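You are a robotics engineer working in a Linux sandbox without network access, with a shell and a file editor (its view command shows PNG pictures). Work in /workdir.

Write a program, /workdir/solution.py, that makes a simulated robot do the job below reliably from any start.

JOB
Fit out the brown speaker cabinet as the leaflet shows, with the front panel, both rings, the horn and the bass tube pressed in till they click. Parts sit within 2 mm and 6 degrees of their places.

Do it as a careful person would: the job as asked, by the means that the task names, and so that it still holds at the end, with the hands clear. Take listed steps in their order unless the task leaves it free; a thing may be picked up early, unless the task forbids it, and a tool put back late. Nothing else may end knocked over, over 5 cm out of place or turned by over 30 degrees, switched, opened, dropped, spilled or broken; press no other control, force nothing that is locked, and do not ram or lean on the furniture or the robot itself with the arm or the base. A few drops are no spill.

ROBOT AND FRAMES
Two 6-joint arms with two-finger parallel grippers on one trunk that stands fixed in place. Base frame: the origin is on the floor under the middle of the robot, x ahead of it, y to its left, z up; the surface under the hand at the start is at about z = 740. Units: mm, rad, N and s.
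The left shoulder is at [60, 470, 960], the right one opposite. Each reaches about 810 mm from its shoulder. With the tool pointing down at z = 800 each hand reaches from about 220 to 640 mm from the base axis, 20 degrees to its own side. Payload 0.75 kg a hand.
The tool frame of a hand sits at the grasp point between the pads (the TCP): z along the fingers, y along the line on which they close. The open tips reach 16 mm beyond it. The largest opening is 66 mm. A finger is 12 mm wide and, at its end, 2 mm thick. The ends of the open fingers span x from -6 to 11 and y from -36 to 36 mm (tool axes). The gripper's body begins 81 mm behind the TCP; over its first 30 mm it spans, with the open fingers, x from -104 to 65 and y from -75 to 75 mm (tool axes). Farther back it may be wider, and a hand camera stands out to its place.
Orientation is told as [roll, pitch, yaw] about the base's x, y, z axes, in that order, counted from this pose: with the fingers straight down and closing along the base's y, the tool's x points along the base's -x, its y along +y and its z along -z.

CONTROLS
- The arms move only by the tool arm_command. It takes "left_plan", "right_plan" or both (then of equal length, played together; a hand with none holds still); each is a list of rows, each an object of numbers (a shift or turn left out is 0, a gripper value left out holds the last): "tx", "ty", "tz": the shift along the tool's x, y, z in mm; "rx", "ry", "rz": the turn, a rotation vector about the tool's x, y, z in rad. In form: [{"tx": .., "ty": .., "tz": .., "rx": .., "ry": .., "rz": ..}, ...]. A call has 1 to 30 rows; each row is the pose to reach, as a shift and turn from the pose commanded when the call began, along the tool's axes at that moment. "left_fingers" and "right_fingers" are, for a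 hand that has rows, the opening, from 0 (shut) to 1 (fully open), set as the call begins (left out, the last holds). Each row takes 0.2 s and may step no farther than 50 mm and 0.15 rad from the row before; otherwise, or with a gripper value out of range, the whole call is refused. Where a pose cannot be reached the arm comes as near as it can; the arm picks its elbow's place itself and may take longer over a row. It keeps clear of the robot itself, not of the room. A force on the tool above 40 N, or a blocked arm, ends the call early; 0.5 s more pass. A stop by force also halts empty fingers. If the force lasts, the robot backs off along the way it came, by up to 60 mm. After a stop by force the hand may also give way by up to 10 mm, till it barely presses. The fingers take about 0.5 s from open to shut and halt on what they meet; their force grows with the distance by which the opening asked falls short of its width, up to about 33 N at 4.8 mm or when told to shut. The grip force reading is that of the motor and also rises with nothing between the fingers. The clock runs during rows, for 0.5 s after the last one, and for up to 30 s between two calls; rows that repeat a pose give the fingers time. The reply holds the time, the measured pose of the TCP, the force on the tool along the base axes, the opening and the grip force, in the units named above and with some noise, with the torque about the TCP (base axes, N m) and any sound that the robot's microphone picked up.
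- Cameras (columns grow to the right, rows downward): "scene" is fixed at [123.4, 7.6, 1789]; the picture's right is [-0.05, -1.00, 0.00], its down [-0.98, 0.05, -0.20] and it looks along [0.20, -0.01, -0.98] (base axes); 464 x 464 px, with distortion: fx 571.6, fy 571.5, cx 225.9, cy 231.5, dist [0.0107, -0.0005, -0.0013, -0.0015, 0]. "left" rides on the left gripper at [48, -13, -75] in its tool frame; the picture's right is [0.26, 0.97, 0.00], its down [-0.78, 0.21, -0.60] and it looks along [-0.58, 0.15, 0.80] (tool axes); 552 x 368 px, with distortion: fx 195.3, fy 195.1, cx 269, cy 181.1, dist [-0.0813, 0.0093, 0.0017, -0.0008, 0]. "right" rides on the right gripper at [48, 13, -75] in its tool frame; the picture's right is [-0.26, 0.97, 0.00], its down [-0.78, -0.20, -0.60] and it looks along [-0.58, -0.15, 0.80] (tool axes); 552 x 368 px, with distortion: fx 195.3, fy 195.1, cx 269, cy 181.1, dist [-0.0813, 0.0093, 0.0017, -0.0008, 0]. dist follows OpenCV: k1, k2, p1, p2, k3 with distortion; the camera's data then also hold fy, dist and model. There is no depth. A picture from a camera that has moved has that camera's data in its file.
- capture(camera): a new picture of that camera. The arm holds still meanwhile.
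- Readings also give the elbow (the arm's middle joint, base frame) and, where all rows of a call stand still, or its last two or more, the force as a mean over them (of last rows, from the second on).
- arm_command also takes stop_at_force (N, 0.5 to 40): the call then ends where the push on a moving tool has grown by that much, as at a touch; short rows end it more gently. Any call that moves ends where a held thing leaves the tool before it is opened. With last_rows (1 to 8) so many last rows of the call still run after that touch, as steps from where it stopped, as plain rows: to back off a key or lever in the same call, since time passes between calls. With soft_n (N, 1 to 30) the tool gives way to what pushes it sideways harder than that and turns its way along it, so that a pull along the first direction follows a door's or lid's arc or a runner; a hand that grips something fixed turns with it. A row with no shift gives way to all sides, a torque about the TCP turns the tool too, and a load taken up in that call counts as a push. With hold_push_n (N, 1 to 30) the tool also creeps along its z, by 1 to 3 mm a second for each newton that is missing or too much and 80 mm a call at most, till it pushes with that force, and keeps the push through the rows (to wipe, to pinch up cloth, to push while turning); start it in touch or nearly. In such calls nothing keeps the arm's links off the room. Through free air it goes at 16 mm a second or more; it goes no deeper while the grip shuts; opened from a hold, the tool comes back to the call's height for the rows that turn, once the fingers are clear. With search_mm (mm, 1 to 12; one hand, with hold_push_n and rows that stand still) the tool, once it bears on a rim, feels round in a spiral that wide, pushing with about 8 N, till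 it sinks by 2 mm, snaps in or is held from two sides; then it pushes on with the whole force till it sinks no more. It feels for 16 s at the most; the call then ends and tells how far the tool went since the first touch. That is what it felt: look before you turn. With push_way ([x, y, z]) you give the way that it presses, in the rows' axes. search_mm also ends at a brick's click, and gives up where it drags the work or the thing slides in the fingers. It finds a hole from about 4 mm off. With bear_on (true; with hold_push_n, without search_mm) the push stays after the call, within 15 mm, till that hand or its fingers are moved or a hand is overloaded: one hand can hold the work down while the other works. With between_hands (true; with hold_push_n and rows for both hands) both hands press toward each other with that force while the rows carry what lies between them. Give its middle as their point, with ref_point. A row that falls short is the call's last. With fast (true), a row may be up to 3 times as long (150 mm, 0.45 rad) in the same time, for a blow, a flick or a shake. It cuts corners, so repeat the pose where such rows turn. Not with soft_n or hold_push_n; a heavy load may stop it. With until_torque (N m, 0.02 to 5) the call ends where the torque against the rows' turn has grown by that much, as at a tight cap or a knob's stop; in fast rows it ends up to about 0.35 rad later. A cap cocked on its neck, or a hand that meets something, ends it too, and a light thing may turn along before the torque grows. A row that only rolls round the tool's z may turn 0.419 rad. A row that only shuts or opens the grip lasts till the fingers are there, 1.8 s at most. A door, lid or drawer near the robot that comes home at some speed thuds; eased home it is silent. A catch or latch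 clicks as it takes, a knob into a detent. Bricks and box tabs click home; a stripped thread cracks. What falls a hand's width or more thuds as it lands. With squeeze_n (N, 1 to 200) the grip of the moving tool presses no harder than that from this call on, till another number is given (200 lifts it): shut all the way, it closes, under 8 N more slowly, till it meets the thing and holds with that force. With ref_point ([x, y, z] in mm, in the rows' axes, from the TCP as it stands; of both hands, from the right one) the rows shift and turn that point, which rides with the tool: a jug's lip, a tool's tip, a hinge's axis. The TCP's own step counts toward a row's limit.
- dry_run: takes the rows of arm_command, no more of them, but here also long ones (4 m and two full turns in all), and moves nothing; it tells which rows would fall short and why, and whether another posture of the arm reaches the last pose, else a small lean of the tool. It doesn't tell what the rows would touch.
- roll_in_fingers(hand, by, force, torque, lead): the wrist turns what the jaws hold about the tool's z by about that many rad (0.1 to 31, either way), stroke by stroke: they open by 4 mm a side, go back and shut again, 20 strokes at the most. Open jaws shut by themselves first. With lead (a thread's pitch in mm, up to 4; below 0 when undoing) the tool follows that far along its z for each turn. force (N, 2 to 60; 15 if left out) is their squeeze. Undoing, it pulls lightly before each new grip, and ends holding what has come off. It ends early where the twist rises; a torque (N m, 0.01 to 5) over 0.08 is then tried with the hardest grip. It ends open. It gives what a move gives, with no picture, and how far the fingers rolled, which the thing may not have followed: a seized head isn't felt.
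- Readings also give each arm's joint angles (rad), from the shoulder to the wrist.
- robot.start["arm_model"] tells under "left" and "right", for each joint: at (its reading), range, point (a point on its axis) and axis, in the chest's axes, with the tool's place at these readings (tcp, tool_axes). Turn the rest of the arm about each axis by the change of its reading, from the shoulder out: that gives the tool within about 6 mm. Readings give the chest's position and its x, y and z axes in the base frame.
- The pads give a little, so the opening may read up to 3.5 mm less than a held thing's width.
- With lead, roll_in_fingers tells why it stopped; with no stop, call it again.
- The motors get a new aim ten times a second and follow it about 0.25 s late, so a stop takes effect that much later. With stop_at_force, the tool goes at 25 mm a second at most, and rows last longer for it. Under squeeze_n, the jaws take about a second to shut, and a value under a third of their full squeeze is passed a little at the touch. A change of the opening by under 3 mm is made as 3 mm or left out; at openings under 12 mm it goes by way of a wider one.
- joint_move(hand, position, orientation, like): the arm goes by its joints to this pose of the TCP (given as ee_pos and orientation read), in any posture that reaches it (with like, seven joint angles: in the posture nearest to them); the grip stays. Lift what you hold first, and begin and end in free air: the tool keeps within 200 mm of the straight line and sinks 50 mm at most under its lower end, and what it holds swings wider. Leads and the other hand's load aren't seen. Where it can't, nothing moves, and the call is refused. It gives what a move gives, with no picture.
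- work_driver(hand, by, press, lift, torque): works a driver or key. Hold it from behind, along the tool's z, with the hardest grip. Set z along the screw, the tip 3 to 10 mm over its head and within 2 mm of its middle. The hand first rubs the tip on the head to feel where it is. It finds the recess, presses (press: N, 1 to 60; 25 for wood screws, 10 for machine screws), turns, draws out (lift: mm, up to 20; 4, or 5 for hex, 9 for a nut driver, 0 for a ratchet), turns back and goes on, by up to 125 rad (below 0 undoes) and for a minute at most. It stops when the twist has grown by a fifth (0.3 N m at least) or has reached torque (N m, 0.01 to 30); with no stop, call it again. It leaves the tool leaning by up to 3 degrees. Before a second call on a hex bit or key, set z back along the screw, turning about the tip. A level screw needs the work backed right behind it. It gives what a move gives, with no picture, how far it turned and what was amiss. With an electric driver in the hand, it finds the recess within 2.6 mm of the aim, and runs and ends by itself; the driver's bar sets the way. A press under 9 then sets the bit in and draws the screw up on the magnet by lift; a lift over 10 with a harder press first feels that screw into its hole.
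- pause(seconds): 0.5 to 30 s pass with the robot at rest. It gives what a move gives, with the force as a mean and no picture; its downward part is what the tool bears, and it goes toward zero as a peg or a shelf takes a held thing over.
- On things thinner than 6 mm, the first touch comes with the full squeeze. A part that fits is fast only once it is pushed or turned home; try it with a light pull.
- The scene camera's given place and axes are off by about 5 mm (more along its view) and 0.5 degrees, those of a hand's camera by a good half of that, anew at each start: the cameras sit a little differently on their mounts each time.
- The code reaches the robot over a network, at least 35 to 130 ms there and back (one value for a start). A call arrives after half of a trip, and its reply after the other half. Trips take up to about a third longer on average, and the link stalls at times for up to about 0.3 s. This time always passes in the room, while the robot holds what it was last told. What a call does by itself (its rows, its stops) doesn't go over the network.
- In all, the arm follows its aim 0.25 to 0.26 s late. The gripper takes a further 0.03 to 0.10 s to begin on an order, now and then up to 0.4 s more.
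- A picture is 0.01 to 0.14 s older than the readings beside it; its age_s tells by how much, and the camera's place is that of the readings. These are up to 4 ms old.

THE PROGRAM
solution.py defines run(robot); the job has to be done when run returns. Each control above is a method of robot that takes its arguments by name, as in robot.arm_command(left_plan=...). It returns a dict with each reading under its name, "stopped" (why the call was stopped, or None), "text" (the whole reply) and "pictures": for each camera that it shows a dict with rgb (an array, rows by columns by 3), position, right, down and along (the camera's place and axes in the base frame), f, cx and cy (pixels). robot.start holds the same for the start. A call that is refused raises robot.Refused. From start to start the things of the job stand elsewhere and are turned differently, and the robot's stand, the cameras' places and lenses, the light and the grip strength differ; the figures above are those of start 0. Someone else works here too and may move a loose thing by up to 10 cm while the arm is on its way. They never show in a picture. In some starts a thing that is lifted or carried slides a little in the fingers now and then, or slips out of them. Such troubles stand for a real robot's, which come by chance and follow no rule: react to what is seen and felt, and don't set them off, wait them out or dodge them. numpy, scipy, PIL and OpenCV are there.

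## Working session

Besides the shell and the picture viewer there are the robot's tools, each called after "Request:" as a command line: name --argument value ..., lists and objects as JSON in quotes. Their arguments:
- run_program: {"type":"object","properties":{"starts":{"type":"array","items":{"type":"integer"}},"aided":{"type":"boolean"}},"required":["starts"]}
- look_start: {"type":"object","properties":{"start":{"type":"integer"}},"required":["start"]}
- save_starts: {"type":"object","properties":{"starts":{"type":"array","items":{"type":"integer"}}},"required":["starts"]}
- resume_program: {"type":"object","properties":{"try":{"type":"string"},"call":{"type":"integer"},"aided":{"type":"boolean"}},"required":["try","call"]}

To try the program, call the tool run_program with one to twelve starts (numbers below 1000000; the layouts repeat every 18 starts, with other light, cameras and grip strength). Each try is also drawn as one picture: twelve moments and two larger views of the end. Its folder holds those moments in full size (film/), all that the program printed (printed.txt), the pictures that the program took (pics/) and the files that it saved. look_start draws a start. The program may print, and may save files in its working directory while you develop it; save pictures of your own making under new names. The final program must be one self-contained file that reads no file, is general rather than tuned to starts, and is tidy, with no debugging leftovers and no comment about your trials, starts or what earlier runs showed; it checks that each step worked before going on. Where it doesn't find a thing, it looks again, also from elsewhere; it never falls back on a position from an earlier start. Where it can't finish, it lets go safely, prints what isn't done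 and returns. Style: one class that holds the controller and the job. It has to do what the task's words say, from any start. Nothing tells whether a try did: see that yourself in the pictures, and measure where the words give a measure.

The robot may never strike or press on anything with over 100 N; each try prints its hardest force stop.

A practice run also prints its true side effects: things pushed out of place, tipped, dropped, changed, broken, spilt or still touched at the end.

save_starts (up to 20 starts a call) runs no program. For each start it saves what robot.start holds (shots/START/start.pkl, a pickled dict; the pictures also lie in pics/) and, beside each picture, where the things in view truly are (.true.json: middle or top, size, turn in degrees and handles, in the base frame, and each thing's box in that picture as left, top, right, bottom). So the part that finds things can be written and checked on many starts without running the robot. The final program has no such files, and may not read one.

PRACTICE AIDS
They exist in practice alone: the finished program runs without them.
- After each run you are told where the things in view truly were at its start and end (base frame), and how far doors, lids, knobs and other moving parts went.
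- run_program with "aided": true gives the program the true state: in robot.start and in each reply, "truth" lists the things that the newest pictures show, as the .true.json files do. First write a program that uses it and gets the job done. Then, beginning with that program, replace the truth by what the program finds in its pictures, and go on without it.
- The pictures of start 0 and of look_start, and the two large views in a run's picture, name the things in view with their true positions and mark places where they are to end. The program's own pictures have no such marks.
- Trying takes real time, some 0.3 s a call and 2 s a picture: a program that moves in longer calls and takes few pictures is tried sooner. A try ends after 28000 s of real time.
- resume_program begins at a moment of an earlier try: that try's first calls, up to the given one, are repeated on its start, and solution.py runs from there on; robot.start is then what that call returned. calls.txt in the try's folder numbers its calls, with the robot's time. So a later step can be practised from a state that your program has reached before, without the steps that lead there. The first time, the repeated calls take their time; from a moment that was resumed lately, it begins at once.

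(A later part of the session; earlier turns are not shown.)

```bash
cd /workdir; cat src/40_motion* src/50_sight*
```

```text
# ---------------------------------------------------------------- the robot at work


class Trouble(Exception):
    """A step did not work."""


class SpeakerFitter:
    """Controls both arms and does the job with them."""

    def __init__(self, robot):
        self.robot = robot
        self.arms = [Record(hand=hand, nominal=make_rig(hand), rig=make_rig(hand), load=None, parked=False, doubts=0,
                            setbacks=0, calibrated=False, view=make_view(robot.start["pictures"][hand], None),
                            ways=np.zeros(6), sag=np.zeros(6), play=JOINT_PLAY.copy(),
                            friction_doubt=[np.diag(sizes) ** 2 for sizes in zip(JOINT_SAG, JOINT_PLAY / 3)])
                     for hand in ("right", "left")]
        self.cabinet, self.leaflet = thing("cabinet"), thing("leaflet")
        self.things = [self.cabinet]
        self.edge, self.clutter = WORKPLACE[0][0], None
        self.clicked, self.chance = False, np.random.default_rng(0)
        self.note(robot.start)

    # ------------------------------------------------------------ moving

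    def note(self, reply):
        """Take over a reply's readings.  The joint angles are rounded, so the TCP's place sharpens them."""
        self.reply = reply
        self.clicked |= "snap" in reply["text"] or "click" in reply["text"]
        for arm in self.arms:
            joints = np.array(reply[arm.hand + "_joint angles"])[[0, 1, 3, 4, 5, 6]]
            axes = Rotation.from_euler("xyz", reply[arm.hand + "_orientation"]).as_matrix() @ STRAIGHT_DOWN
            miss = step_between(forward(arm.nominal, joints), frame(reply[arm.hand + "_ee_pos"], axes))
            weights = np.repeat([5e-3, 0.7], 3)
            slopes = jacobian(arm.nominal, joints) * weights[:, None]
            arm.joints = joints + np.linalg.solve(slopes.T @ slopes + np.eye(6), slopes.T @ (weights * miss))
            arm.opening = reply[arm.hand + "_width"]
            if arm.load:
                arm.load.pose = self.tool(arm) @ arm.grip

    def tool(self, arm):
        return forward(arm.rig, arm.joints)

    def take_control(self, arm):
        """Rows count from the commanded pose, which no reading tells, so command a known one."""
        arm.command = drawn_in(arm.nominal, shifted(forward(arm.nominal, arm.joints), 5 * Z), 0)
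        angles = Rotation.from_matrix(arm.command[:3, :3] @ STRAIGHT_DOWN).as_euler("xyz")
        try:
            self.note(self.robot.joint_move(hand=arm.hand, position=arm.command[:3, 3].tolist(),
                                            orientation=angles.tolist(), like=self.reply[arm.hand + "_joint angles"]))
        except self.robot.Refused:
            arm.command = forward(arm.nominal, arm.joints + arm.sag)
        arm.aim = inverse(arm.nominal, arm.command)
        arm.sag[1:3] = (arm.aim - arm.joints)[1:3]

    def send(self, arm, aims, **options):
        """Give the motors these aims, one after the other.  Tells whether nothing stopped them."""
        poses, last = [], arm.aim
        for aim in aims:
            step = step_between(forward(arm.nominal, last), forward(arm.nominal, aim))
            count = int(max(norm(step[:3]) / 42, norm(step[3:]) / 0.13)) + 1
            poses += [forward(arm.nominal, between) for between in np.linspace(last, aim, count + 1)[1:]]
            last = aim
        for first in range(0, len(poses), 22):
            steps = [step_between(np.eye(4), inv(arm.command) @ pose) for pose in poses[first:first + 22]]
            rows = [dict(zip(("tx", "ty", "tz", "rx", "ry", "rz"), step.tolist())) for step in steps]
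            self.note(self.robot.arm_command(**{arm.hand + "_plan": rows}, **options))
            arm.command = forward(arm.nominal, arm.joints) if self.reply["stopped"] else poses[first + len(rows) - 1]
            arm.aim = inverse(arm.nominal, arm.command)
            if arm.load and arm.opening < arm.grasp.width - arm.grasp.give:
                self.lose(arm)
            if "out of reach" in self.reply["text"]:
                self.take_control(arm)
                return False
            if self.reply["stopped"]:
                return False
        return True

    def lose(self, arm):
        part, arm.load = arm.load, None
        part.lost = True
        raise Trouble(f"the {part.name} has slipped out of the fingers")

    def learn_friction(self, arm, wanted, moved, travelled):
        """Correct the sag and the play of each joint that moved by how far it fell short in free air."""
        for joint in np.nonzero(moved)[0]:
            drift = np.array([JOINT_SAG[joint] * (2 * travelled + 0.03), JOINT_PLAY[joint] * (0.2 * travelled + 0.03)])
            doubt, share = arm.friction_doubt[joint] + np.diag(drift**2), np.array([1, arm.ways[joint]])
            gain = doubt @ share / (share @ doubt @ share + JOINT_SCATTER[joint] ** 2)
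            change = gain * np.clip((wanted - arm.joints)[joint], -0.02, 0.02)
            arm.sag[joint] += change[0]
            arm.play[joint] = np.clip(arm.play[joint] + change[1], 0.001, 0.025)
            arm.friction_doubt[joint] = doubt - np.outer(gain, share @ doubt)

    def follow(self, arm, path):
        """Go along joint angles, aiming ahead by what gravity and friction hold back."""
        start, aims = arm.joints, []
        if joint_margin(arm.rig, path[-1]) < -0.1:
            raise Trouble(f"the {arm.hand} arm can't reach that far")
        for before, joints in zip([start, *path], path):
            arm.ways = np.where(np.abs(joints - before) > 1e-4, np.sign(joints - before), arm.ways)
            aims.append(joints + arm.sag + arm.play * arm.ways)
        if not self.send(arm, aims + aims[-1:]):
            raise Trouble(f"the {arm.hand} arm was stopped on its way")
        self.learn_friction(arm, path[-1], (arm.joints - start) * arm.ways > 0.005, norm(path[-1] - start))

    def glide(self, arm, goal, pace=20):
        self.follow(arm, straight_path(arm.rig, self.tool(arm), goal, pace))

    def miss(self, arm, goal, point):
        return step_between(self.tool(arm) @ frame(point), goal @ frame(point))

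    def inch(self, arm, goal, point, free=True):
        """One small move that puts a point of the tool where the goal has it.

        A joint that turns back has to cross its friction and lands less exactly, so others stand in where they can.
        But one that will have to turn back on the way down does so at once, while there is room.
        """
        weights = np.array([1, 1, 0.4, 70, 70, 70])
        slopes, miss = weights[:, None] * jacobian(arm.rig, arm.joints, point), weights * self.miss(arm, goal, point)
        sinking = np.linalg.lstsq(slopes, -weights * np.r_[Z, 0, 0, 0])[0]
        coming = np.where(np.abs(sinking) > 7e-4, np.sign(sinking), arm.ways)
        changes = (moving * np.linalg.lstsq(slopes * moving, miss)[0] for moving in product((0, 1), repeat=6))
        change = min(changes, key=lambda step: norm([*slopes @ step - miss, *REVERSAL_ERROR * (step * coming < 0)]))
        wanted, arm.ways = arm.joints + change, np.where(change, np.sign(change), arm.ways)
        if self.send(arm, [np.where(change, wanted + arm.sag + arm.play * arm.ways, arm.aim)]) and free:
            self.learn_friction(arm, wanted, change, norm(change))

    def set_fingers(self, arm, opening, squeeze=200):
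        self.send(arm, [arm.aim], squeeze_n=squeeze, **{arm.hand + "_fingers": min(opening / FULL_OPENING, 1.0)})

    # ------------------------------------------------------------ keeping clear

    def room_for(self, points, ignore=()):
        """How far points stay from the table, the robot's stand, the leaflets and all things but those to ignore."""
        room = min(points[:, 2].min() - TABLE, (points - STAND_CORNER)[:, ::2].max(1).min(), AMPLE)
        for other in self.things:
            if other.pose is not None and not any(other is ignored for ignored in ignore):
                room = min(room, gap(other.form, other.pose, points))
        return min(room, self.room_at_back(points))

    def room_at_back(self, points):
        """The leaflet and those of the next jobs stand in a row, with gaps only where a part lies."""
        if self.leaflet.pose is None:
            return AMPLE
        local = carry(inv(self.leaflet.pose), points)
        in_front = -carry(frame(axes=turn_y(-LEAFLET_LEAN)), local)[:, 0]
        for other in self.things:
            if other.pose is not None:
                depth, across, _ = carry(inv(self.leaflet.pose), other.pose[:3, 3])
                if depth > -60 and abs(across) > LEAFLET_WIDTH / 2:
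                    aside = local[:, 1] * np.sign(across)
                    aside = np.minimum(aside - LEAFLET_WIDTH / 2, abs(across) + other.form.radius + 42 - aside)
                    in_front = np.maximum(in_front, np.minimum(aside, LEAFLET_DEPTH - local[:, 0]))
        return in_front.min()

    def room_in_flight(self, arm, tool):
        """The room around a hand and its load, with low things allowed for that nobody has looked at."""
        points = [carry(tool, points) for points in hand_points(round(arm.opening))]
        if arm.load:
            points.append(carry(tool @ arm.grip, arm.load.form.corners))
        points = np.vstack(points) + (not arm.calibrated) * 20 * (X - Z)
        return min(self.room_for(points, [arm.load]), points[:, 2].min() - TABLE - CLUTTER + AMPLE / 2)

    def routes(self, arm, goal):
        """Paths to the goal, the lowest first."""
        start, rig = self.tool(arm), arm.rig
        top = max(start[2, 3], goal[2, 3])
        for rise, draw_in in product((0, 20, 45, 80, 130), (0, 60, 140)):
            ends = [shifted(pose, (top + rise - pose[2, 3]) * Z) for pose in (start, goal)]
            ends = [drawn_in(rig, pose, draw_in) for pose in ends]
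            yield straight_path(rig, start, ends[0]) + joint_path(rig, *ends) + straight_path(rig, ends[1], goal)

    def travel(self, arm, goal):
        """Go to a pose through free air.  The way may be tight only near ends that are tight."""
        for other in self.arms:
            if other is not arm and not other.parked:
                self.park(other)
        arm.parked = False
        self.go_round(arm, goal)

    def go_round(self, arm, goal):
        """Take the first route that is free enough, else the least tight one."""
        ends = [(pose[:3, 3], self.room_in_flight(arm, pose) - 1.5) for pose in (self.tool(arm), goal)]

        def lack(joints):
            tool = forward(arm.rig, joints)
            wanted = min(18, *(room + 0.15 * norm(tool[:3, 3] - place) for place, room in ends))
            return wanted - self.room_in_flight(arm, tool)

        least, way = 5, None
        for path in self.routes(arm, goal):
            if least > 0 and all(lack(joints) < least for joints in path):
                least, way = max(map(lack, path)), path
        if way is None:
            raise Trouble(f"the {arm.hand} arm has no free way")
        self.follow(arm, way)

    def park(self, arm):
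        """Bring a hand to its own side, out of the other's way and of the scene camera's view."""
        side = np.sign(arm.rig.shoulder[1])
        self.go_round(arm, frame([270, 590 * side, 980], turn_z(0.3 * side) @ STRAIGHT_DOWN))
        arm.parked = True

    # ------------------------------------------------------------ looking

    def snapshot(self, arm):
        return make_view(self.robot.capture(camera=arm.hand)["pictures"][arm.hand], np.eye(4))

    def from_pose(self, arm, view, tool, opening):
        """A view as a hand's camera has it with the tool at this pose."""
        blockers = [(finger_shape(round(opening, 1), arm.hand), tool)]
        return Record(**{**vars(view), "camera": tool @ arm.rig.mount, "blockers": blockers,
                         "error": 0.3 if arm.calibrated else 3})

    def look(self, arm):
        return self.from_pose(arm, self.snapshot(arm), self.tool(arm), arm.opening)

    def others(self, item):
        return [(other.form, other.pose) for other in self.things if other is not item and other.pose is not None]

    def viewpoints(self, arm, point, distances, room, tilts=(0, 0.25, 0.5, 0.75)):
        """Free poses in reach from which a hand's camera sees a point, clear of the fingers."""
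        outward = np.arctan2(*(point - arm.rig.shoulder)[1::-1])
        for away, tilt, lean, spin in product(distances, tilts, (0, -0.4, 0.4), (0, -0.6, 0.6, -1.2, 1.2)):
            axes = turn_z(outward) @ turn(lean * X) @ turn_y(-tilt) @ turn_z(spin) @ STRAIGHT_DOWN
            tool = frame(point - axes @ (arm.rig.mount[:3, 3] + away * unit(np.array([-0.2, 0, 1]))), axes)
            if joint_margin(arm.rig, inverse(arm.rig, tool)) > 0.08:
                if self.room_in_flight(arm, shifted(tool, (room - 20) * (X / 2 - Z))) > 20:
                    yield tool

    def shown(self, arm, tool, points, item=None):
        """Which points the camera would see from a pose, past the fingers and all things but one."""
        view = self.from_pose(arm, arm.view, tool, arm.opening)
        return unhidden(view, points, self.others(item))

    # ------------------------------------------------------------ calibrating

    def first_sight(self, arm):
        """Look over the table from high up till cabinet and leaflet are found.  Gives the cabinet's pose and a shot."""
        side = np.sign(arm.rig.shoulder[1])
        for aside, x, spin in product((130, 10, 250), (340, 390), (-0.2, -0.6, 0.2)):
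            pose = drawn_in(arm.rig, frame([x, aside * side, 1020], turn_z(spin * side) @ STRAIGHT_DOWN), 0)
            self.travel(arm, pose)
            shot = Record(joints=arm.joints, view=self.snapshot(arm))
            view = self.from_pose(arm, shot.view, self.tool(arm), arm.opening)
            if self.leaflet.pose is None:
                found = search(view, self.leaflet.form, frame(), ((400, 900), WORKPLACE[1]), headings=0.25)
                self.leaflet.pose = levelled(found[0].pose) if found and found[0].quality > 0.62 else None
            found = search(view, self.cabinet.form, frame(), WORKPLACE)
            if found and found[0].quality > 0.58 and self.leaflet.pose is not None:
                return levelled(found[0].pose), shot
        raise Trouble(f"the {arm.hand} camera finds no cabinet with its leaflet")

    def calibrate(self, arm):
        """Find an arm's errors from views of the cabinet and the fingertips.  Gives those views."""
        first = not any(other.calibrated for other in self.arms)
        cabinet, shot = self.first_sight(arm)
        if first or norm((cabinet - self.cabinet.pose)[:3, 3]) > 45:
            self.cabinet.pose = cabinet
        rim = carry(cabinet, spots((-116, 116), (-38, 38), RIM + 1, (9, 3)))
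        poses = [pose for pose in self.viewpoints(arm, rim.mean(0), (170, 220, 280, 350, 430), 30)
                 if self.shown(arm, pose, rim, self.cabinet).mean() > 0.8]
        shots = [shot]
        for pose in most_telling(arm.hand, poses, cabinet, 6):
            self.travel(arm, pose)
            shots.append(Record(joints=arm.joints, view=self.snapshot(arm)))
        rig, cabinet, agreeing = solve_calibration(arm.hand, shots, arm.opening, cabinet)
        if agreeing < 6:
            raise Trouble(f"the {arm.hand} camera's views of the cabinet don't agree")

        def views():
            return [self.from_pose(arm, shot.view, forward(rig, shot.joints), arm.opening) for shot in shots]

        arm.rig, arm.calibrated = rig, True
        leaflet = find_in_all(views(), self.leaflet.form, self.leaflet.pose, spread([20, 20, 1], [0.3, 0.3, 3]),
                              [(self.cabinet.form, cabinet)])
        if first:
            self.leaflet.pose = levelled(leaflet.pose)
        else:
            # Both arms must agree on where things are: by the cabinet, unless the leaflet shows that it was moved.
            move, by_leaflet = levelled(self.cabinet.pose) @ inv(cabinet), self.leaflet.pose @ inv(levelled(leaflet.pose))
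            if leaflet.quality > 0.6 and norm(((move - by_leaflet) @ cabinet)[:3, 3]) > 12:
                move = by_leaflet
            rig.shoulder, cabinet = carry(move, rig.shoulder), move @ cabinet
            rig.offsets[0] += heading(move) * rig.mirror[0]
        self.cabinet.pose = cabinet
        return views()

    # ------------------------------------------------------------ finding things

    def sweep(self, arm, area, away=270):
        """Views that together show as much of an area as this arm can see from near by."""
        cells = block(*(np.arange(*span, 30) for span in area), [TABLE + 20])
        depth, across, _ = carry(inv(self.leaflet.pose), cells).T
        cells = cells[(depth < np.where(np.abs(across) > LEAFLET_WIDTH / 2, LEAFLET_DEPTH, 0)) & (cells[:, 0] > self.edge)]
        aims = block(*(np.linspace(*span, int(np.ptp(span) / 130) + 3)[1:-1] for span in area), [TABLE])
        poses = [pose for aim in aims for pose in self.viewpoints(arm, aim, [away], 30, (0, 0.35))]
        shown = []
        for pose in poses:
            rays = cells - carry(pose, arm.rig.mount[:3, 3])
            shown.append(self.shown(arm, pose, cells) & (norm(rays, axis=1) < 1.5 * away) & (unit(rays)[:, 2] < -0.65))
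        views, unseen = [], np.ones(len(cells), bool)
        while poses and len(views) < 4:
            best = np.argmax((shown & unseen).sum(1))
            if (shown[best] & unseen).mean() < 0.04:
                break
            unseen &= ~shown[best]
            self.travel(arm, poses[best])
            views.append(self.look(arm))
        return views

    def seek(self, item, views, area, witnesses=()):
        """Search views for a thing, at places that no other thing takes.  Tells whether it was found."""
        others, tried, best = self.others(item), [], Record(quality=0.56, pose=None)
        taken = [(footprint(other.form, other.pose), 10 if other.name == item.name else 5) for other in self.things
                 if other is not item and other.pose is not None and {item.name, other.name} != {"brace", "stand"}]
        for view, rest in product(views, item.rests + item.falls):
            for found in search(view, item.form, rest, area, others):
                middle = footprint(item.form, found.pose).mean(0).tolist()
                if item is self.cabinet and found.pose[:3, 0] @ item.pose[:3, 0] < 0:
                    continue
                if any(cv2.pointPolygonTest(place, middle, True) > -margin for place, margin in taken):
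                    continue
                if (found.quality < 0.56
                        or any(norm(step_between(pose, found.pose) * np.repeat([1, 30], 3)) < 4 for pose in tried)):
                    continue
                tried.append(found.pose)
                found = find_in_all([*views, *witnesses], item.form, found.pose, resting_doubt(item, 2.5), others)
                if found.quality > best.quality:
                    best = Record(quality=found.quality, pose=found.pose, rest=rest)
        if best.pose is not None:
            item.pose, item.rest, item.lost = levelled(best.pose, best.rest), best.rest, False
        return best.pose is not None

    def free_arms(self, y):
        """The empty hands, opened for a clear view, the nearest to this side of the table first."""
        for arm in sorted(self.arms, key=lambda arm: abs(arm.rig.shoulder[1] - y)):
            if not arm.load:
                if arm.opening < FULL_OPENING - 3:
                    self.set_fingers(arm, FULL_OPENING)
                yield arm

    def find_again(self, item, last=None):
        """Search for a thing around where it was, then over the whole table, from ever other places."""
        areas = [] if last is None else [(around(last, 140), 220)]
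        if item.lost:
            item.falls = TUMBLES[item.name]
        for area, away in [*areas, (WORKPLACE, 300), *((area, 170) for area, _ in areas), (WORKPLACE, 220)]:
            for arm in self.free_arms(np.mean(area[1])):
                if self.seek(item, self.sweep(arm, area, away * self.chance.uniform(0.9, 1.1)), area):
                    return
        raise Trouble(f"the {item.name} can't be found")

    def survey(self):
        """Calibrate both arms and find everything that the job needs."""
        views, witnesses = [], []
        for arm in self.arms:
            self.take_control(arm)
        for arm in self.arms:
            witnesses += self.keep_trying(4, self.calibrate, arm)
            x, y = self.cabinet.pose[:2, 3]
            views += self.sweep(arm, ((x - 160, x + 210), sorted((y, y + 400 * np.sign(arm.rig.shoulder[1])))))
        names = ("panel", "rack", "foam", "board", "woofer", "woofer", "ring", "ring", "horn", "tweeter", "tube")
        items = [thing(name) for name in names]
        self.things += items
        for item in [item for item in items if not self.seek(item, views, WORKPLACE, witnesses)]:
            self.find_again(item)
        rack = items[1]
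        self.things = [item for item in self.things if item is not rack] + [thing("stand", rack.pose)]
        self.things += [thing("brace", rack.pose @ pose) for pose in IN_STAND]
        self.edge = table_edge(views + witnesses, min(item.pose[0, 3] for item in self.things))
        self.clutter = KDTree(self.foreign_places(views + witnesses))

    def foreign_places(self, views):
        """The places on the table that no view shows as bare, and that none of the job's things takes."""
        cells = block(np.arange(self.edge + 15, self.leaflet.pose[0, 3] - 15, 6), np.arange(-700, 600, 6), [TABLE])
        for form, pose in self.others(None):
            cells = cells[distance(form, carry(inv(pose), cells + 4 * Z)) > 14]
        for view in views:
            bare = likeness(view.tones[lookup(*project(view, cells))], "table") > 0.5
            cells = cells[~(bare & unhidden(view, cells, self.others(None)))]
        return cells[:, :2]

    def sight(self, view, item, slack):
        """Refine the pose of a thing at rest.  Tells whether it is there."""
        guess = item.pose if item.rest is None else levelled(item.pose, item.rest)
        found = find(view, item.form, guess, resting_doubt(item, slack), self.others(item))
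        there = bool(found) and found.quality > (0.42 if slack < 3 else 0.5)
        if there and found.count > item.form.radius:
            item.pose = found.pose
        return there

    def review(self, arm, view, part):
        """Check the things around a part, for someone may have moved one."""
        for item in self.things:
            points = carry(item.pose, item.form.corners)
            if item is not part and norm(points - part.pose[:3, 3], axis=1).min() < 130:
                if unhidden(view, points, self.others(item)).mean() > 0.6 and not self.sight(view, item, 3):
                    self.seek(item, [view], around(item.pose, 130))

    def sight_load(self, arm, view):
        """See how the load sits in the fingers: as it was taken, unless it has clearly slid."""
        part, tool, form, angles = arm.load, self.tool(arm), arm.load.form, (0, 18, -18, 36, -36, 54, -54)
        if part.name == "foam":
            form, angles = squashed(form, arm.grip[1, :3], arm.opening / arm.grasp.width), angles[:3]
        doubt, pads = spread([3, 0.5, 3], [2, 8, 2], tool[:3, :3]), frame(FINGERTIP - 3 * Z)
        cases = [(tool @ pads @ frame(axes=turn_y(angle * DEGREE)) @ inv(pads) @ arm.taken, doubt) for angle in angles]
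        pose, slid = find_simplest(shaded(view), form, [(cases[0][0], 0.1 * doubt), *cases], self.others(part))
        arm.doubts = arm.doubts + 1 if pose is None else 0
        if pose is None:
            raise Trouble(f"the {part.name} isn't seen in the fingers")
        part.pose, arm.grip = pose, inv(tool) @ pose
        if slid:
            arm.taken, change = arm.grip, step_between(arm.grasp.tool @ pads, inv(arm.grip) @ pads)
            if norm(change[:3]) > 4.5 or norm(change[3:]) > 6 * DEGREE:
                arm.grasp = Record(**{**vars(arm.grasp), "tool": inv(arm.grip)})
                raise Trouble(f"the {part.name} has slid in the fingers")

    def sight_seated(self, arm, part, seat):
        """See how a part lies in the cabinet.  Gives the step to it from its seat, or None if it isn't seen there."""
        view = self.look(arm)
        self.sight(view, self.cabinet, 2)
        home = self.cabinet.pose @ seat
        play = {"brace": 0.6, "tweeter": 1.2, "woofer": 1.2, "tube": 1.2}.get(part.name, 3)
        cases = [(home, spread([min(play, 1.2)] * 2 + [0.5], [0.6, 0.6, 2])),
                 (shifted(home, 3 * Z), spread([play, play, 5], [2 * play] * 3))]
        if part.name == "foam":
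            cases = [(home, spread([3.5, 3.5, 0.4], [0.4, 0.4, 6])), (shifted(home, 8 * Z), spread([4] * 3, [9] * 3))]
        cases.append((part.pose, spread([min(play, 2)] * 2 + [8], [min(2 * play, 3)] * 3)))
        if part.lost:
            cases += [(guess, spread([7] * 3, [11] * 3)) for guess in (part.pose, (home + part.pose) / 2)]
        margin = {"brace": 0.2, "foam": 0.15}.get(part.name, 0.07)
        pose, _ = find_simplest(view, part.form, cases, self.others(part), margin, 0.58 if part.lost else 0.42)
        part.lost = pose is None
        if part.lost:
            return None
        part.pose, part.rest, middle = pose, None, frame((part.form.low + part.form.high) / 2)
        return step_between(home @ middle, pose @ middle)

    def recover(self, part, seat):
        """Find a part that has fallen, in the cabinet or on the table.  Gives the arm that sees it in the cabinet."""
        home, (x, y, z) = self.cabinet.pose @ seat, part.pose[:3, 3]
        part.pose = frame([x, y, min(z, home[2, 3] + HEIGHTS[part.name][0])], home[:3, :3])
        top = carry(home, part.form.corners[part.form.corners[:, 2] > part.form.high[2] - 6]) + 2 * Z
        if gap(self.cabinet.form, self.cabinet.pose, np.array([[x, y, TABLE]])) < 15:
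            for arm in self.free_arms(y):
                poses = sorted(self.viewpoints(arm, top.mean(0), (130, 170), 25, (0, 0.3)),
                               key=lambda pose: self.chance.normal(0, 0.1) - self.shown(arm, pose, top, part).mean())
                for pose in poses[:2]:
                    self.travel(arm, pose)
                    if self.sight_seated(arm, part, seat) is not None:
                        return arm
        self.find_again(part, part.pose)
        return None
```

```bash
cd /workdir; cat src/60_plan* src/70_handling* src/80_job*
```

```text
    # ------------------------------------------------------------ planning

    def crowding(self, tool, opening, part):
        """How tight it is for the hand at a pose."""
        fingers, body = hand_points(round(opening))
        if self.room_for(carry(tool, fingers[fingers[:, 2] > 12]), [part]) < 0.5:
            return np.inf
        room, body = self.room_for(carry(tool, fingers[fingers[:, 2] <= 12]), [part]), carry(tool, body)
        if room > -1:
            room = min(room, self.room_for(body, [part]) / 2 - 1)
        if room <= -1:
            return np.inf
        on_clutter = (self.clutter.query(body[body[:, 2] < TABLE + CLUTTER + 3, :2])[0] < 15).any()
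        return 4 / np.clip(room, 1, 8) + 20 * max(1 - room, 0) + 25 * on_clutter

    def best_hold(self, arm, part, pose, grasp, opening, rise=25, drops=(0,)):
        """The cheapest way for an arm to have a part at a pose in this grasp, or a drop above that pose."""
        best = Record(arm=arm, grasp=grasp, cost=np.inf)
        poses = alike(part.form, pose)
        strains = [strain(arm.rig, turned @ grasp.tool, rise) + grasp.cost for turned in poses]
        for k, drop in product(np.argsort(strains), drops):
            cost = strains[k] + 0.4 * (drop - drops[0])
            if cost + 0.5 < best.cost:
                cost += self.crowding(shifted(poses[k] @ grasp.tool, drop * Z), opening, part)
                if cost < best.cost:
                    best.cost, best.pose, best.drop = cost, poses[k], drop
        return best

    def best_take(self, arm, part, pose, grasp):
        return self.best_hold(arm, part, pose, grasp, grasp.taking)

    def best_put(self, arm, part, pose, grasp):
        return self.best_hold(arm, part, pose, grasp, grasp.leaving)

    def best_seating(self, arm, part, pose, grasp):
        rise, drops = HEIGHTS[part.name][0] + 18, DROPS.get(part.name, (0,))
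        hold = self.best_hold(arm, part, pose, grasp, grasp.leaving, rise, drops)
        hold.cost *= 1.5
        return hold

    def holds(self, best, part, pose, choice=GRASPS):
        """All arms and grasps that serve at a pose, the cheapest first."""
        holds = [best(arm, part, pose, grasp) for arm, grasp in product(self.arms, choice[part.name])]
        return sorted((hold for hold in holds if hold.cost < np.inf), key=lambda hold: hold.cost)

    def best_pair(self, holds, best, part, pose, limit=np.inf):
        """Of these holds, the one that is cheapest if it has to serve at a second pose too: the cost and both."""
        pair = np.inf, None, None
        for hold in holds:
            if hold.cost + 0.7 < min(pair[0], limit):
                second = best(hold.arm, part, pose, hold.grasp)
                if hold.cost + second.cost < pair[0]:
                    pair = hold.cost + second.cost, hold, second
        return pair

    def free_spots(self, part, arms, rests):
        """Poses in which a part can rest on the table between the arms, with their costs, the likeliest first."""
        free, corner = np.ones((600, 400), np.uint8), np.array([0, -600])
        free[:, :int(self.edge / 2) + 1] = 0
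        for form, pose in [*self.others(part), (self.leaflet.form, self.leaflet.pose)]:
            cv2.fillConvexPoly(free, ((footprint(form, pose) - corner) / 2).round().astype(np.int32), 0)
        room = 2 * cv2.distanceTransform(free, cv2.DIST_L2, 3)
        middle = np.clip(self.cabinet.pose[1, 3], -100, 0)
        places = block(np.arange(self.edge, self.leaflet.pose[0, 3], 8), middle + np.arange(-200, 220, 8), [TABLE])
        far = np.maximum(np.max([norm(places - arm.rig.shoulder, axis=1) for arm in arms], 0), 600) / 50
        spots = []
        for rest, angle in product(rests, np.arange(0, 360, 15) * DEGREE):
            pose = frame(axes=turn_z(angle)) @ rest
            if carry(pose, part.form.corners)[:, 2].min() > 2:
                continue
            rim = footprint(part.form, pose)
            rim = np.vstack([rim, (rim + np.roll(rim, 1, 0)) / 2, rim / 2])
            columns, rows = ((places[:, None, :2] + rim - corner) / 2).round().astype(int).T
            spare = room[rows.clip(0, 599), columns.clip(0, 399)].min(0)
            spots += [(15 / min(spare[k], 25), far[k] + self.chance.exponential(1.5), pose, places[k], rest)
                      for k in np.nonzero(spare > 6)[0]]
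        spots = sorted(spots, key=lambda spot: spot[0] + spot[1])[:600]
        return [(cost, shifted(pose, place), rest) for cost, _, pose, place, rest in spots]

    def relay(self, part, takes, onward, best):
        """Better a plan by a carry to a spot where one of the onward holds can take over.  Gives such spots too."""
        useful, rests = [], part.rests + [rest for rest in part.falls if part.pose[2, 2] < -0.5 < rest[2, 2]]
        for count, (cost, pose, rest) in enumerate(self.free_spots(part, (takes[0].arm, onward[0].arm), rests)):
            if count > 60 and best.cost < 14 + count / 15:
                break
            cost += DETOUR - 3
            cost += self.best_pair(onward, self.best_take, part, pose, best.cost - cost - takes[0].cost)[0]
            if cost + takes[0].cost < best.cost:
                useful.append((cost, pose))
                first, take, put = self.best_pair(takes, self.best_put, part, pose, best.cost - cost)
                if cost + first < best.cost:
                    best = Record(cost=cost + first, take=take, put=put, rest=rest, spot=pose)
        return best, [pose for _, pose in sorted(useful, key=lambda spot: spot[0])]

    def plan(self, part, seat):
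        """The next carry for a part: to its seat, or to a spot from which one or two more bring it there."""
        arm, goal = self.holder(part), self.cabinet.pose @ seat
        takes = [Record(arm=arm, grasp=arm.grasp, cost=0)] if arm else self.holds(self.best_take, part, part.pose)
        cost, take, put = self.best_pair(takes, self.best_seating, part, goal)
        best = Record(cost=cost, take=take, put=put, rest=None)
        if takes and cost > takes[0].cost + DETOUR and (onward := self.holds(self.best_seating, part, goal)):
            best, spots = self.relay(part, takes, onward, best)
            for spot in spots[:4]:
                if best.cost == np.inf and (onward := self.holds(self.best_put, part, spot)):
                    best = self.relay(part, takes, onward, best)[0]
        return best


    # ------------------------------------------------------------ handling

    def holder(self, part):
        return next((arm for arm in self.arms if arm.load is part), None)

    def hover(self, arm, tool, rise):
        self.travel(arm, drawn_in(arm.rig, shifted(tool, rise * Z), 0))

    def rise(self, arm, by):
        self.glide(arm, drawn_in(arm.rig, shifted(self.tool(arm), by * Z), 0), 12)

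    def spot(self, arm, item, slack):
        """Look at a thing that should be near by, and give the view.  If it has gone, find it and start anew."""
        view = self.look(arm)
        if not self.sight(view, item, slack):
            if not self.seek(item, [view], around(item.pose, 140)):
                self.find_again(item, item.pose)
            raise Trouble(f"the {item.name} wasn't where it had been seen")
        return view

    def lower(self, arm, goal, point, free=False):
        """Go down to a pose in short steps.  Gives how far above it the hand was held up."""
        behind, above = 0, -self.miss(arm, goal, point)[2]
        while above > 0.6 and behind < 6:
            step = min(above, np.clip(above / 4, 3, 6))
            self.inch(arm, shifted(goal, (above - step - behind) * Z), point, free)
            before, above = above, -self.miss(arm, goal, point)[2]
            behind = behind + 2 if before - above < 0.4 * step else max(behind - 2, 0)
        if free and above > 2.5:
            raise Trouble(f"the {arm.hand} hand is held up")
        return above

    def centre(self, arm, goal, point, within, drag=False):
        """Bring a point of the tool sideways to where a pose has it.  To drag, aim beyond by what holds it back."""
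        beyond = np.zeros(3)
        for _ in range(6 if drag else 2):
            miss = self.miss(arm, goal, point)
            if norm(miss[:2]) > within or abs(miss[5]) > DEGREE:
                self.inch(arm, shifted(goal, beyond), point, free=False)
                beyond += 0.6 * drag * self.miss(arm, goal, point)[:3] * [1, 1, 0]

    def press(self, arm, point, most):
        """Push straight down at a point of the tool, harder and harder up to a force, or till it clicks."""
        for force in np.arange(8, most + 1, 6):
            levers = -jacobian(arm.rig, arm.joints, point)[2]
            aim = arm.joints + arm.sag + force * levers / JOINT_STIFFNESS + arm.play * np.tanh(levers / 100)
            if not self.send(arm, np.linspace(arm.aim, aim, 3)[[1, 2, 2]]) or self.clicked:
                break
        self.send(arm, np.linspace(arm.aim, arm.joints + arm.sag, 3)[1:])

    def pick(self, part, take):
        """Take a part off the table and see that it is in the fingers."""
        arm, grasp, turned = take.arm, take.grasp, inv(part.pose) @ take.pose

        def goal(height=0):
            return shifted(part.pose @ turned @ grasp.tool, height * Z)

        self.set_fingers(arm, grasp.taking)
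        self.hover(arm, goal(), 65)
        self.review(arm, self.spot(arm, part, 5), part)
        self.glide(arm, goal(22))
        self.spot(arm, part, 2)
        self.lower(arm, goal(10), FINGERTIP, free=True)
        self.centre(arm, goal(9), FINGERTIP, 2)
        if self.lower(arm, goal(), FINGERTIP) < 2.5:
            self.centre(arm, goal(), FINGERTIP, 2)
            self.set_fingers(arm, 0, grasp.squeeze)
        if not -grasp.give < arm.opening - grasp.width < 2.5:
            self.set_fingers(arm, grasp.taking)
            raise Trouble(f"the fingers missed the {part.name}")
        off = step_between(inv(grasp.tool), inv(self.tool(arm)) @ part.pose @ turned)
        arm.load, arm.grasp, arm.doubts, arm.setbacks = part, grasp, 0, 0
        arm.grip = arm.taken = nudged(inv(grasp.tool), off * [1, 0, 1, 0, 1, 0])
        self.rise(arm, 25)
        self.sight_load(arm, self.look(arm))

    def let_go(self, arm):
        arm.load = None
        self.set_fingers(arm, arm.grasp.leaving)

    def set_down(self, part, plan, steady=True):
        """Put the load on a free spot of the table, by feel alone if the camera can't tell how it is held."""
        arm, by_feel = plan.put.arm, plan.put.arm.doubts > 1
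        self.hover(arm, plan.put.pose @ inv(arm.grip), 45)
        view = self.look(arm)
        if not by_feel:
            self.sight_load(arm, view)
        self.review(arm, view, part)
        goal, point = plan.put.pose @ inv(arm.grip), arm.grip[:3, 3]
        if not by_feel:
            self.glide(arm, shifted(goal, 15 * Z))
            self.lower(arm, shifted(goal, 7 * Z), point, free=True)
        self.lower(arm, shifted(goal, -2 * Z), point)
        self.let_go(arm)
        part.pose, part.rest, part.lost = plan.spot, plan.rest, by_feel or not steady
        self.rise(arm, 45)
        if not part.lost:
            self.spot(arm, part, 4)

    def lay_aside(self, arm):
        """Put the load down on any free spot; if the hand can't rest it properly, then as it hangs in the fingers."""
        part = arm.load
        for rests in (part.rests, [on_table(part.form, STRAIGHT_DOWN @ arm.grip[:3, :3])]):
            for _, pose, rest in self.free_spots(part, [arm], rests):
                put = self.best_put(arm, part, pose, arm.grasp)
                if put.cost < np.inf:
                    self.set_down(part, Record(put=put, spot=pose, rest=rest), rests is part.rests)
                    return
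        raise Trouble(f"there is no room to put the {part.name} down")

    def overlook(self, arm, tool):
        """Go to this pose, or beside it if the load would hide the cabinet there, and look at both."""
        rim = carry(self.cabinet.pose, spots((-116, 116), (-38, 38), RIM + 1.5, (15, 2)))

        def share(pose):
            view = self.from_pose(arm, arm.view, pose, arm.opening)
            return unhidden(view, rim, [(arm.load.form, pose @ arm.grip)]).mean()

        poses = [drawn_in(arm.rig, shifted(tool, aside * self.cabinet.pose[:3, 1]), 0) for aside in (0, 50, -50)]
        self.travel(arm, poses[0] if share(poses[0]) > 0.25 else max(poses, key=share))
        self.sight_load(arm, self.spot(arm, self.cabinet, 5))

    def over(self, arm, seat, height):
        """The tool's pose that has the load so high over its seat, and the load's place in the tool's frame."""
        return shifted(self.cabinet.pose @ seat, height * Z) @ inv(arm.grip), arm.grip[:3, 3]

    def line_up(self, arm, seat, height):
        """Bring the load down to a height over its seat, by what the camera sees of both, till it is right over it."""
        for tries in range(4):
            if tries:
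                self.glide(arm, self.over(arm, seat, height + 16)[0])
            self.lower(arm, *self.over(arm, seat, height + 9), free=True)
            view = self.look(arm)
            self.sight(view, self.cabinet, 1.2)
            self.sight_load(arm, view)
            self.lower(arm, *self.over(arm, seat, height), free=True)
            if norm(self.miss(arm, *self.over(arm, seat, height))[:2]) < 0.9 + 0.2 * tries:
                break

    def insert(self, part, put):
        """Bring the load down into its seat, press it home if it must click, and let go.  Gives that seat."""
        arm, seat, (clear, tight) = put.arm, inv(self.cabinet.pose) @ put.pose, HEIGHTS[part.name]
        self.overlook(arm, self.over(arm, seat, clear + 32)[0])
        self.glide(arm, self.over(arm, seat, clear + 18)[0])
        self.line_up(arm, seat, max(tight + 1.5, put.drop))
        for left in reversed(range(3)):
            height = put.drop + self.lower(arm, *self.over(arm, seat, put.drop))
            if height < max(put.drop + 5, GUIDED.get(part.name, 0)):
                break
            if not left:
                raise Trouble(f"the {part.name} catches on its way in")
            self.centre(arm, *self.over(arm, seat, height - 1), 0.5, drag=True)
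        if part.name in CLICKING and not put.drop and not self.clicked:
            self.press(arm, arm.grip[:3, 3], 32)
        self.let_go(arm)
        part.rest = None
        self.rise(arm, 35 + max(RIM - seat[2, 3] - part.form.high[2], 0))
        return seat

    def push(self, part, seat):
        """Press a part in the cabinet home with the fingertips, or drag the foam to its place.  Gives the arm."""
        holds = self.holds(self.best_take, part, part.pose, PUSHES)
        if not holds:
            raise Trouble(f"the fingertips can't get at the {part.name}")
        arm, tool = holds[0].arm, inv(self.cabinet.pose) @ holds[0].pose @ holds[0].grasp.tool
        rise, move = 30 + max(RIM - tool[2, 3], 0), seat @ inv(part.pose) @ self.cabinet.pose
        self.hover(arm, self.cabinet.pose @ tool, rise)
        self.set_fingers(arm, holds[0].grasp.taking)
        self.spot(arm, self.cabinet, 2.5)
        self.glide(arm, shifted(self.cabinet.pose @ tool, 16 * Z))
        self.lower(arm, shifted(self.cabinet.pose @ tool, 7 * Z), FINGERTIP, free=True)
        self.lower(arm, shifted(self.cabinet.pose @ tool, -1.5 * Z), FINGERTIP)
        if part.name == "foam":
            move = self.cabinet.pose @ frame([*move[:2, 3], 0], turn_z(heading(move))) @ inv(self.cabinet.pose)
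            self.centre(arm, move @ self.tool(arm), FINGERTIP, 0.5, drag=True)
        else:
            self.press(arm, FINGERTIP, 38 if part.name in CLICKING else 14)
        self.rise(arm, rise + 8)
        self.set_fingers(arm, FULL_OPENING)
        return arm

    def settle(self, arm, part, seat):
        """Hear or see that a part in the cabinet is home, with a few pushes if need be."""
        part.tries += 1
        loose = part.name == "foam"
        for pushes in range(5 if loose else 3):
            if pushes:
                arm = self.push(part, seat)
            if self.clicked and part.name in CLICKING:
                return self.count_in(part, seat)
            off = self.sight_seated(arm, part, seat)
            if off is None:
                raise Trouble(f"the {part.name} isn't seen in its place")
            aside, askew, allowed = norm(off[:2]), norm(off[3:]) / DEGREE, 0.9 + 0.15 * (part.tries + pushes)
            placed = aside < (allowed if loose else 3.5) and off[2] < allowed + 0.5 and askew < 3 * allowed + 1
            if placed and part.name not in CLICKING:
                return self.count_in(part, inv(self.cabinet.pose) @ part.pose if loose else seat)
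            if off[2] > 3 if loose else aside > 3.5:
                break
        raise Trouble(f"the {part.name} isn't home")

    def count_in(self, part, place):
        """From now on the part belongs to the cabinet's shape."""
        self.things = [item for item in self.things if item is not part]
        self.cabinet.form = merged((self.cabinet.form, frame()), (part.form, place))

    # ------------------------------------------------------------ the job

    def back_off(self):
        """Lift each hand out of a tight place."""
        for arm in self.arms:
            for _ in range(4):
                if not arm.parked and self.room_in_flight(arm, self.tool(arm)) < 12:
                    self.rise(arm, 22)

    def keep_trying(self, count, action, *arguments):
        for left in reversed(range(count)):
            try:
                return action(*arguments)
            except Trouble as trouble:
                if not left:
                    raise
                print(f"Trying again: {trouble}.")

    def carry_once(self, name, seat):
        """Bring a part of this name one carry nearer to its seat.  Tells whether it is home."""
        self.back_off()
        for arm in self.arms:
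            if arm.load and (arm.doubts > 1 or arm.setbacks > 2):
                self.lay_aside(arm)
        parts = [item for item in self.things if item.name == name]
        for part in parts:
            if part.lost and (arm := self.recover(part, seat)):
                self.settle(arm, part, seat)
                return True
        begun = [part for part in parts if self.holder(part) or part.rest is None]
        plan, part = min(((self.plan(part, seat), part) for part in begun or parts), key=lambda pair: pair[0].cost)
        if plan.cost == np.inf:
            if self.holder(part):
                self.lay_aside(self.holder(part))
            raise Trouble(f"no way is found to bring the {name} to its place")
        try:
            self.carry_out(part, plan)
        except Trouble:
            plan.take.arm.setbacks += 1
            plan.take.grasp.cost += 1
            raise
        return plan.rest is None

    def carry_out(self, part, plan):
        if not self.holder(part):
            self.pick(part, plan.take)
        if plan.rest is None:
            self.settle(plan.put.arm, part, self.insert(part, plan.put))
        else:
            self.set_down(part, plan)

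    def fit_part(self, name, u, z):
        self.clicked = False
        for _ in range(5):
            if self.keep_trying(12, self.carry_once, name, frame((u, 0, z))):
                return
        raise Trouble(f"the {name} can't be brought to its place")

    def withdraw(self, arm):
        """Put down what a hand still holds, and bring it clear."""
        self.back_off()
        if arm.load:
            self.lay_aside(arm)
        if not arm.parked:
            self.park(arm)

    def work(self):
        steps = list(STEPS)
        try:
            self.survey()
            while steps:
                self.fit_part(*steps[0])
                steps.pop(0)
            print("The cabinet is fitted out.")
        except Trouble as trouble:
            print(f"Giving up: {trouble}.  Not fitted: {', '.join(step[0] for step in steps)}.")
        for arm in sorted(self.arms, key=lambda arm: arm.parked):
            try:
                self.keep_trying(3, self.withdraw, arm)
            except Trouble as trouble:
                print(f"The {arm.hand} hand isn't clear: {trouble}.")


def run(robot):
    SpeakerFitter(robot).work()
```

```bash
cd /workdir; cat dev/log.sh; cat tmp/drop.py; tail -40 runs/049_start78/log.txt | cut -c1-200; cat runs/049_start78/printed.txt | tail -20 | cut -c1-200
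```

```text
#!/bin/sh
# condensed log: log.sh run [from] [to]
awk -v a=${2:-0} -v b=${3:-99999} '/^Traceback/{exit} {if ($1+0>0) n=$1+0; if (n>=a && n<=b) print}' /workdir/runs/$1/$(test -f /workdir/runs/$1/log.txt && echo log.txt || echo printed.txt) | sed -E 's/ +/ /g; s/ F \[/ F[/; s/ real [0-9]+ cpu [0-9]+//; s/^ ?([0-9]+) [0-9]+s/\1/; s/-0\.0/0/g; s/ 0\.0/ 0/g; s/\[0\.0/[0/g; s/([0-9])\.0([] ,])/\1\2/g' | cut -c1-170
# deliberate drops, once a step, to exercise the recovery
_S=int(os.getcwd().split('start')[-1].split('_')[0])
def send(s,arm,aims,**o):
    if not hasattr(s,'dropped'): s.dropped={}; s.count=0
    k=getattr(s,'done',-1)
    if arm.load and k not in s.dropped and k>=CFG.get('first',{}).get(str(_S),0):
        rng=np.random.default_rng(_S*100+k); flight=rng.random()<.6; f=rng.uniform(.15,1); m=rng.integers(1,9)
        near=norm(carry(inv(s.cabinet.pose),arm.load.pose[:3,3])[:2]-[STEPS[k][1],0])<25; s.count=s.count+1 if near else 0
        far=norm((forward(arm.nominal,aims[-1])-forward(arm.nominal,arm.aim))[:2,3])>40
        if (flight and far) or (not flight and s.count>=m):
            s.dropped[k]=1; i=int(f*(len(aims)-1)) if flight else 0; part=arm.load
            if i: SpeakerFitter.send(s,arm,aims[:i])
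            at=part.pose[:3,3].copy(); arm.load=None
            SpeakerFitter.send(s,arm,list(aims[i:i+3]) if flight else [arm.aim],**{arm.hand+'_fingers':min(arm.grasp.leaving/66+.04,1.)})
            arm.load=part; part.pose=s.tool(arm)@arm.grip; s.say('DROPPED',part.name,'flight' if flight else 'near',f1(at),'cab',f1(carry(inv(s.cabinet.pose),at)-[STEPS[k][1],0,STEPS[k][2]]))
            s.lose(arm)
    return SpeakerFitter.send(s,arm,aims,**o)
Dev.send=send
 826  1133s   lower left 1.6 calls 6 miss [0.6 -1.1 -1.6][-0.3 0.0 -0.2] F [-3.2 -0.9 6.8]
[829]  heard: snap
 830  1137s   press True [-0.2 -0.4 -1.0][0.1 -0.2 0.0] [2.0 1.5 12.5]z836.8 [2.0 1.6 16.9]z836.7 [1.5 1.8 22.9]z836.0 [0.4 0.4 3.2]z836.1
 832  1140s STATE 10 ring real 1368 cpu 180
 832  1140s plan ring inf (0s)
Trying again: no way is found to bring the ring to its place.
 832  1140s STATE again real 1368 cpu 181
 832  1140s plan ring inf (0s)
Trying again: no way is found to bring the ring to its place.
 832  1140s STATE again real 1368 cpu 181
 832  1140s plan ring inf (0s)
Trying again: no way is found to bring the ring to its place.
 832  1140s STATE again real 1368 cpu 181
 832  1140s plan ring inf (0s)
Trying again: no way is found to bring the ring to its place.
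 832  1140s STATE again real 1369 cpu 181
 832  1140s plan ring inf (0s)
Trying again: no way is found to bring the ring to its place.
 832  1140s STATE again real 1369 cpu 182
 832  1140s plan ring inf (0s)
Trying again: no way is found to bring the ring to its place.
 832  1140s STATE again real 1369 cpu 182
 832  1140s plan ring inf (0s)
Trying again: no way is found to bring the ring to its place.
 832  1140s STATE again real 1370 cpu 182
 832  1140s plan ring inf (0s)
Trying again: no way is found to bring the ring to its place.
 832  1140s STATE again real 1370 cpu 183
 832  1140s plan ring inf (0s)
Trying again: no way is found to bring the ring to its place.
 832  1140s STATE again real 1370 cpu 183
 832  1140s plan ring inf (0s)
Trying again: no way is found to bring the ring to its place.
 832  1140s STATE again real 1370 cpu 183
 832  1140s plan ring inf (0s)
Trying again: no way is found to bring the ring to its place.
 832  1140s STATE again real 1371 cpu 183
 832  1140s plan ring inf (0s)
GAVE UP no way is found to bring the ring to its place
 832  1140s pictures 144 real 1371 cpu 184 MB 304
Trying again: the tweeter has slipped out of the fingers.
Trying again: the woofer has slipped out of the fingers.
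Trying again: the woofer isn't home.
Trying again: the woofer has slipped out of the fingers.
Trying again: the woofer isn't home.
Trying again: the horn has slipped out of the fingers.
Trying again: the horn isn't home.
Trying again: the ring has slipped out of the fingers.
 832  1140s pictures 144 real 1371 cpu 184 MB 304
```

```bash
cd /workdir; sh dev/log.sh 049_start78 740 832 | head -70; cat tmp/st.py; ls runs/049_start78 | grep -v '^v[0-9]' | head -80
```

```text
742 seated q71/55/87 [1.7 5.2 4.7][-12.1 4.7 0] T[512 -154 823] y-138 t12 z[811, 835]
743 seated q72/56/86 [1.8 5.4 4.4][-11.4 4.4 0] T[512 -154 823] y-138 t12 z[811, 835]
Trying again: the horn isn't home.
743 STATE again
743 plan horn 2.2 right w39 tilt 6 drop 0 seat (1s)
757 lower left -1.9 calls 3 miss [0.2 0.5 1.9][0.3 -0.1 0.2] F[1 0.5 0.8]
758 shut w37.6 27.9
760 load q68/72 [0.7 0 0.2][0 0.3 0] w37.6 T[512 -154 847] y-138 t12 z[834, 859]
762 load q69/68 [0.7 0 0.3][0 0.5 0] w37.6 T[510 -161 860] y-145 t0 z[852, 867]
768 load q67/67/69/68/69/38/70/39 [0.7 0 0.3][0 -0.3 0] w37.6 T[510 -158 835] y-145 t1 z[828, 843]
776 load q68/68 [0.7 0 0.2][0 0.1 0] w37.6 T[510 -160 832] y-145 t1 z[825, 840]
779 lined up 16 [0.3 -0.1 0.6][0.1 -0.1 -0.2] F[-0.6 -0.2 1.1]
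783 lower left 1.6 calls 4 miss [-0.4 -0.6 -1.6][0 0.1 0.1] F[-9 -5.3 11.9]
[785] heard: snap
786 press True [-0.7 -0.2 -1.2][0 0.2 -0.1] [-1.5 -0.8 13.6]z829.3 [2.3 0.1 17.3]z828.2 [-2.3 -2 2.9]z828.1
788 STATE 9 ring
788 plan ring 2.2 right w59 tilt 0 drop 0 seat (1s)
788 plan ring inf (0s)
791 sight ring q0.80 n135 [-0.4 -2.1 -2.9][0.2 0.2 0] T[394 -51 745] y-83 t0 z[740, 750]
799 lower left 0.4 calls 4 miss [-0.2 -0.6 -0.4][-0.2 0 -0.1] F[-1.2 -2.3 0.8]
800 shut w57.6 27.6
802 load SLID q51/57/58/58/57/29/30/33 [0.4 -0.3 -0.5][0.1 0.9 0] w57.6 T[396 -48 773] y-83 t0 z[768, 779]
804 DROPPED ring flight [456.4 -147.2 852.5] cab [0 0.6 40.8]
Trying again: the ring has slipped out of the fingers.
804 STATE again
808 seated q64/49/54/50/72/69 False T[460 -157 818] y-117 t0 z[813, 823]
811 seated q71/49/59/60/68/81 [-0.5 -0.5 2.9][-0.2 -0.8 0.2] T[460 -157 818] y-117 t0 z[813, 823]
812 seated q70/51/52/66 [1 -0.3 0.5][0.2 -0.3 0] T[460 -157 818] y-117 t0 z[813, 823]
812 push
826 lower left 1.6 calls 6 miss [0.6 -1.1 -1.6][-0.3 0 -0.2] F[-3.2 -0.9 6.8]
[829] heard: snap
830 press True [-0.2 -0.4 -1][0.1 -0.2 0] [2 1.5 12.5]z836.8 [2 1.6 16.9]z836.7 [1.5 1.8 22.9]z836 [0.4 0.4 3.2]z836.1
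832 STATE 10 ring
832 plan ring inf (0s)
Trying again: no way is found to bring the ring to its place.
832 STATE again
832 plan ring inf (0s)
Trying again: no way is found to bring the ring to its place.
832 STATE again
832 plan ring inf (0s)
Trying again: no way is found to bring the ring to its place.
832 STATE again
832 plan ring inf (0s)
Trying again: no way is found to bring the ring to its place.
832 STATE again
832 plan ring inf (0s)
Trying again: no way is found to bring the ring to its place.
832 STATE again
832 plan ring inf (0s)
Trying again: no way is found to bring the ring to its place.
832 STATE again
832 plan ring inf (0s)
Trying again: no way is found to bring the ring to its place.
832 STATE again
832 plan ring inf (0s)
Trying again: no way is found to bring the ring to its place.
832 STATE again
832 plan ring inf (0s)
Trying again: no way is found to bring the ring to its place.
832 STATE again
832 plan ring inf (0s)
Trying again: no way is found to bring the ring to its place.
832 STATE again
832 plan ring inf (0s)
Trying again: no way is found to bring the ring to its place.
832 STATE again
832 plan ring inf (0s)
GAVE UP no way is found to bring the ring to its place
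832 pictures 144 MB 304
import sys; sys.path.insert(0,'/workdir/dev')
from dbg import *
def state(run,n):
    d=SpeakerFitter.__new__(SpeakerFitter); vars(d).update(pickle.load(open(f'/workdir/runs/{run}/state_{n}.pkl','rb'))); d.clutter=getattr(d,'clutter',KDTree([[0,0]])); return d
def parts(d,name): return [t for t in d.things if t.name==name]
calls.pkl
calls.txt
film
film.png
log.txt
pics
printed.txt
solution.py
state_138.pkl
state_172.pkl
state_235.pkl
state_267.pkl
state_354.pkl
state_404.pkl
state_472.pkl
state_491.pkl
state_538.pkl
state_581.pkl
state_599.pkl
state_605.pkl
state_62.pkl
state_647.pkl
state_666.pkl
state_672.pkl
state_719.pkl
state_736.pkl
state_743.pkl
state_788.pkl
state_804.pkl
state_832.pkl
state_90.pkl
```

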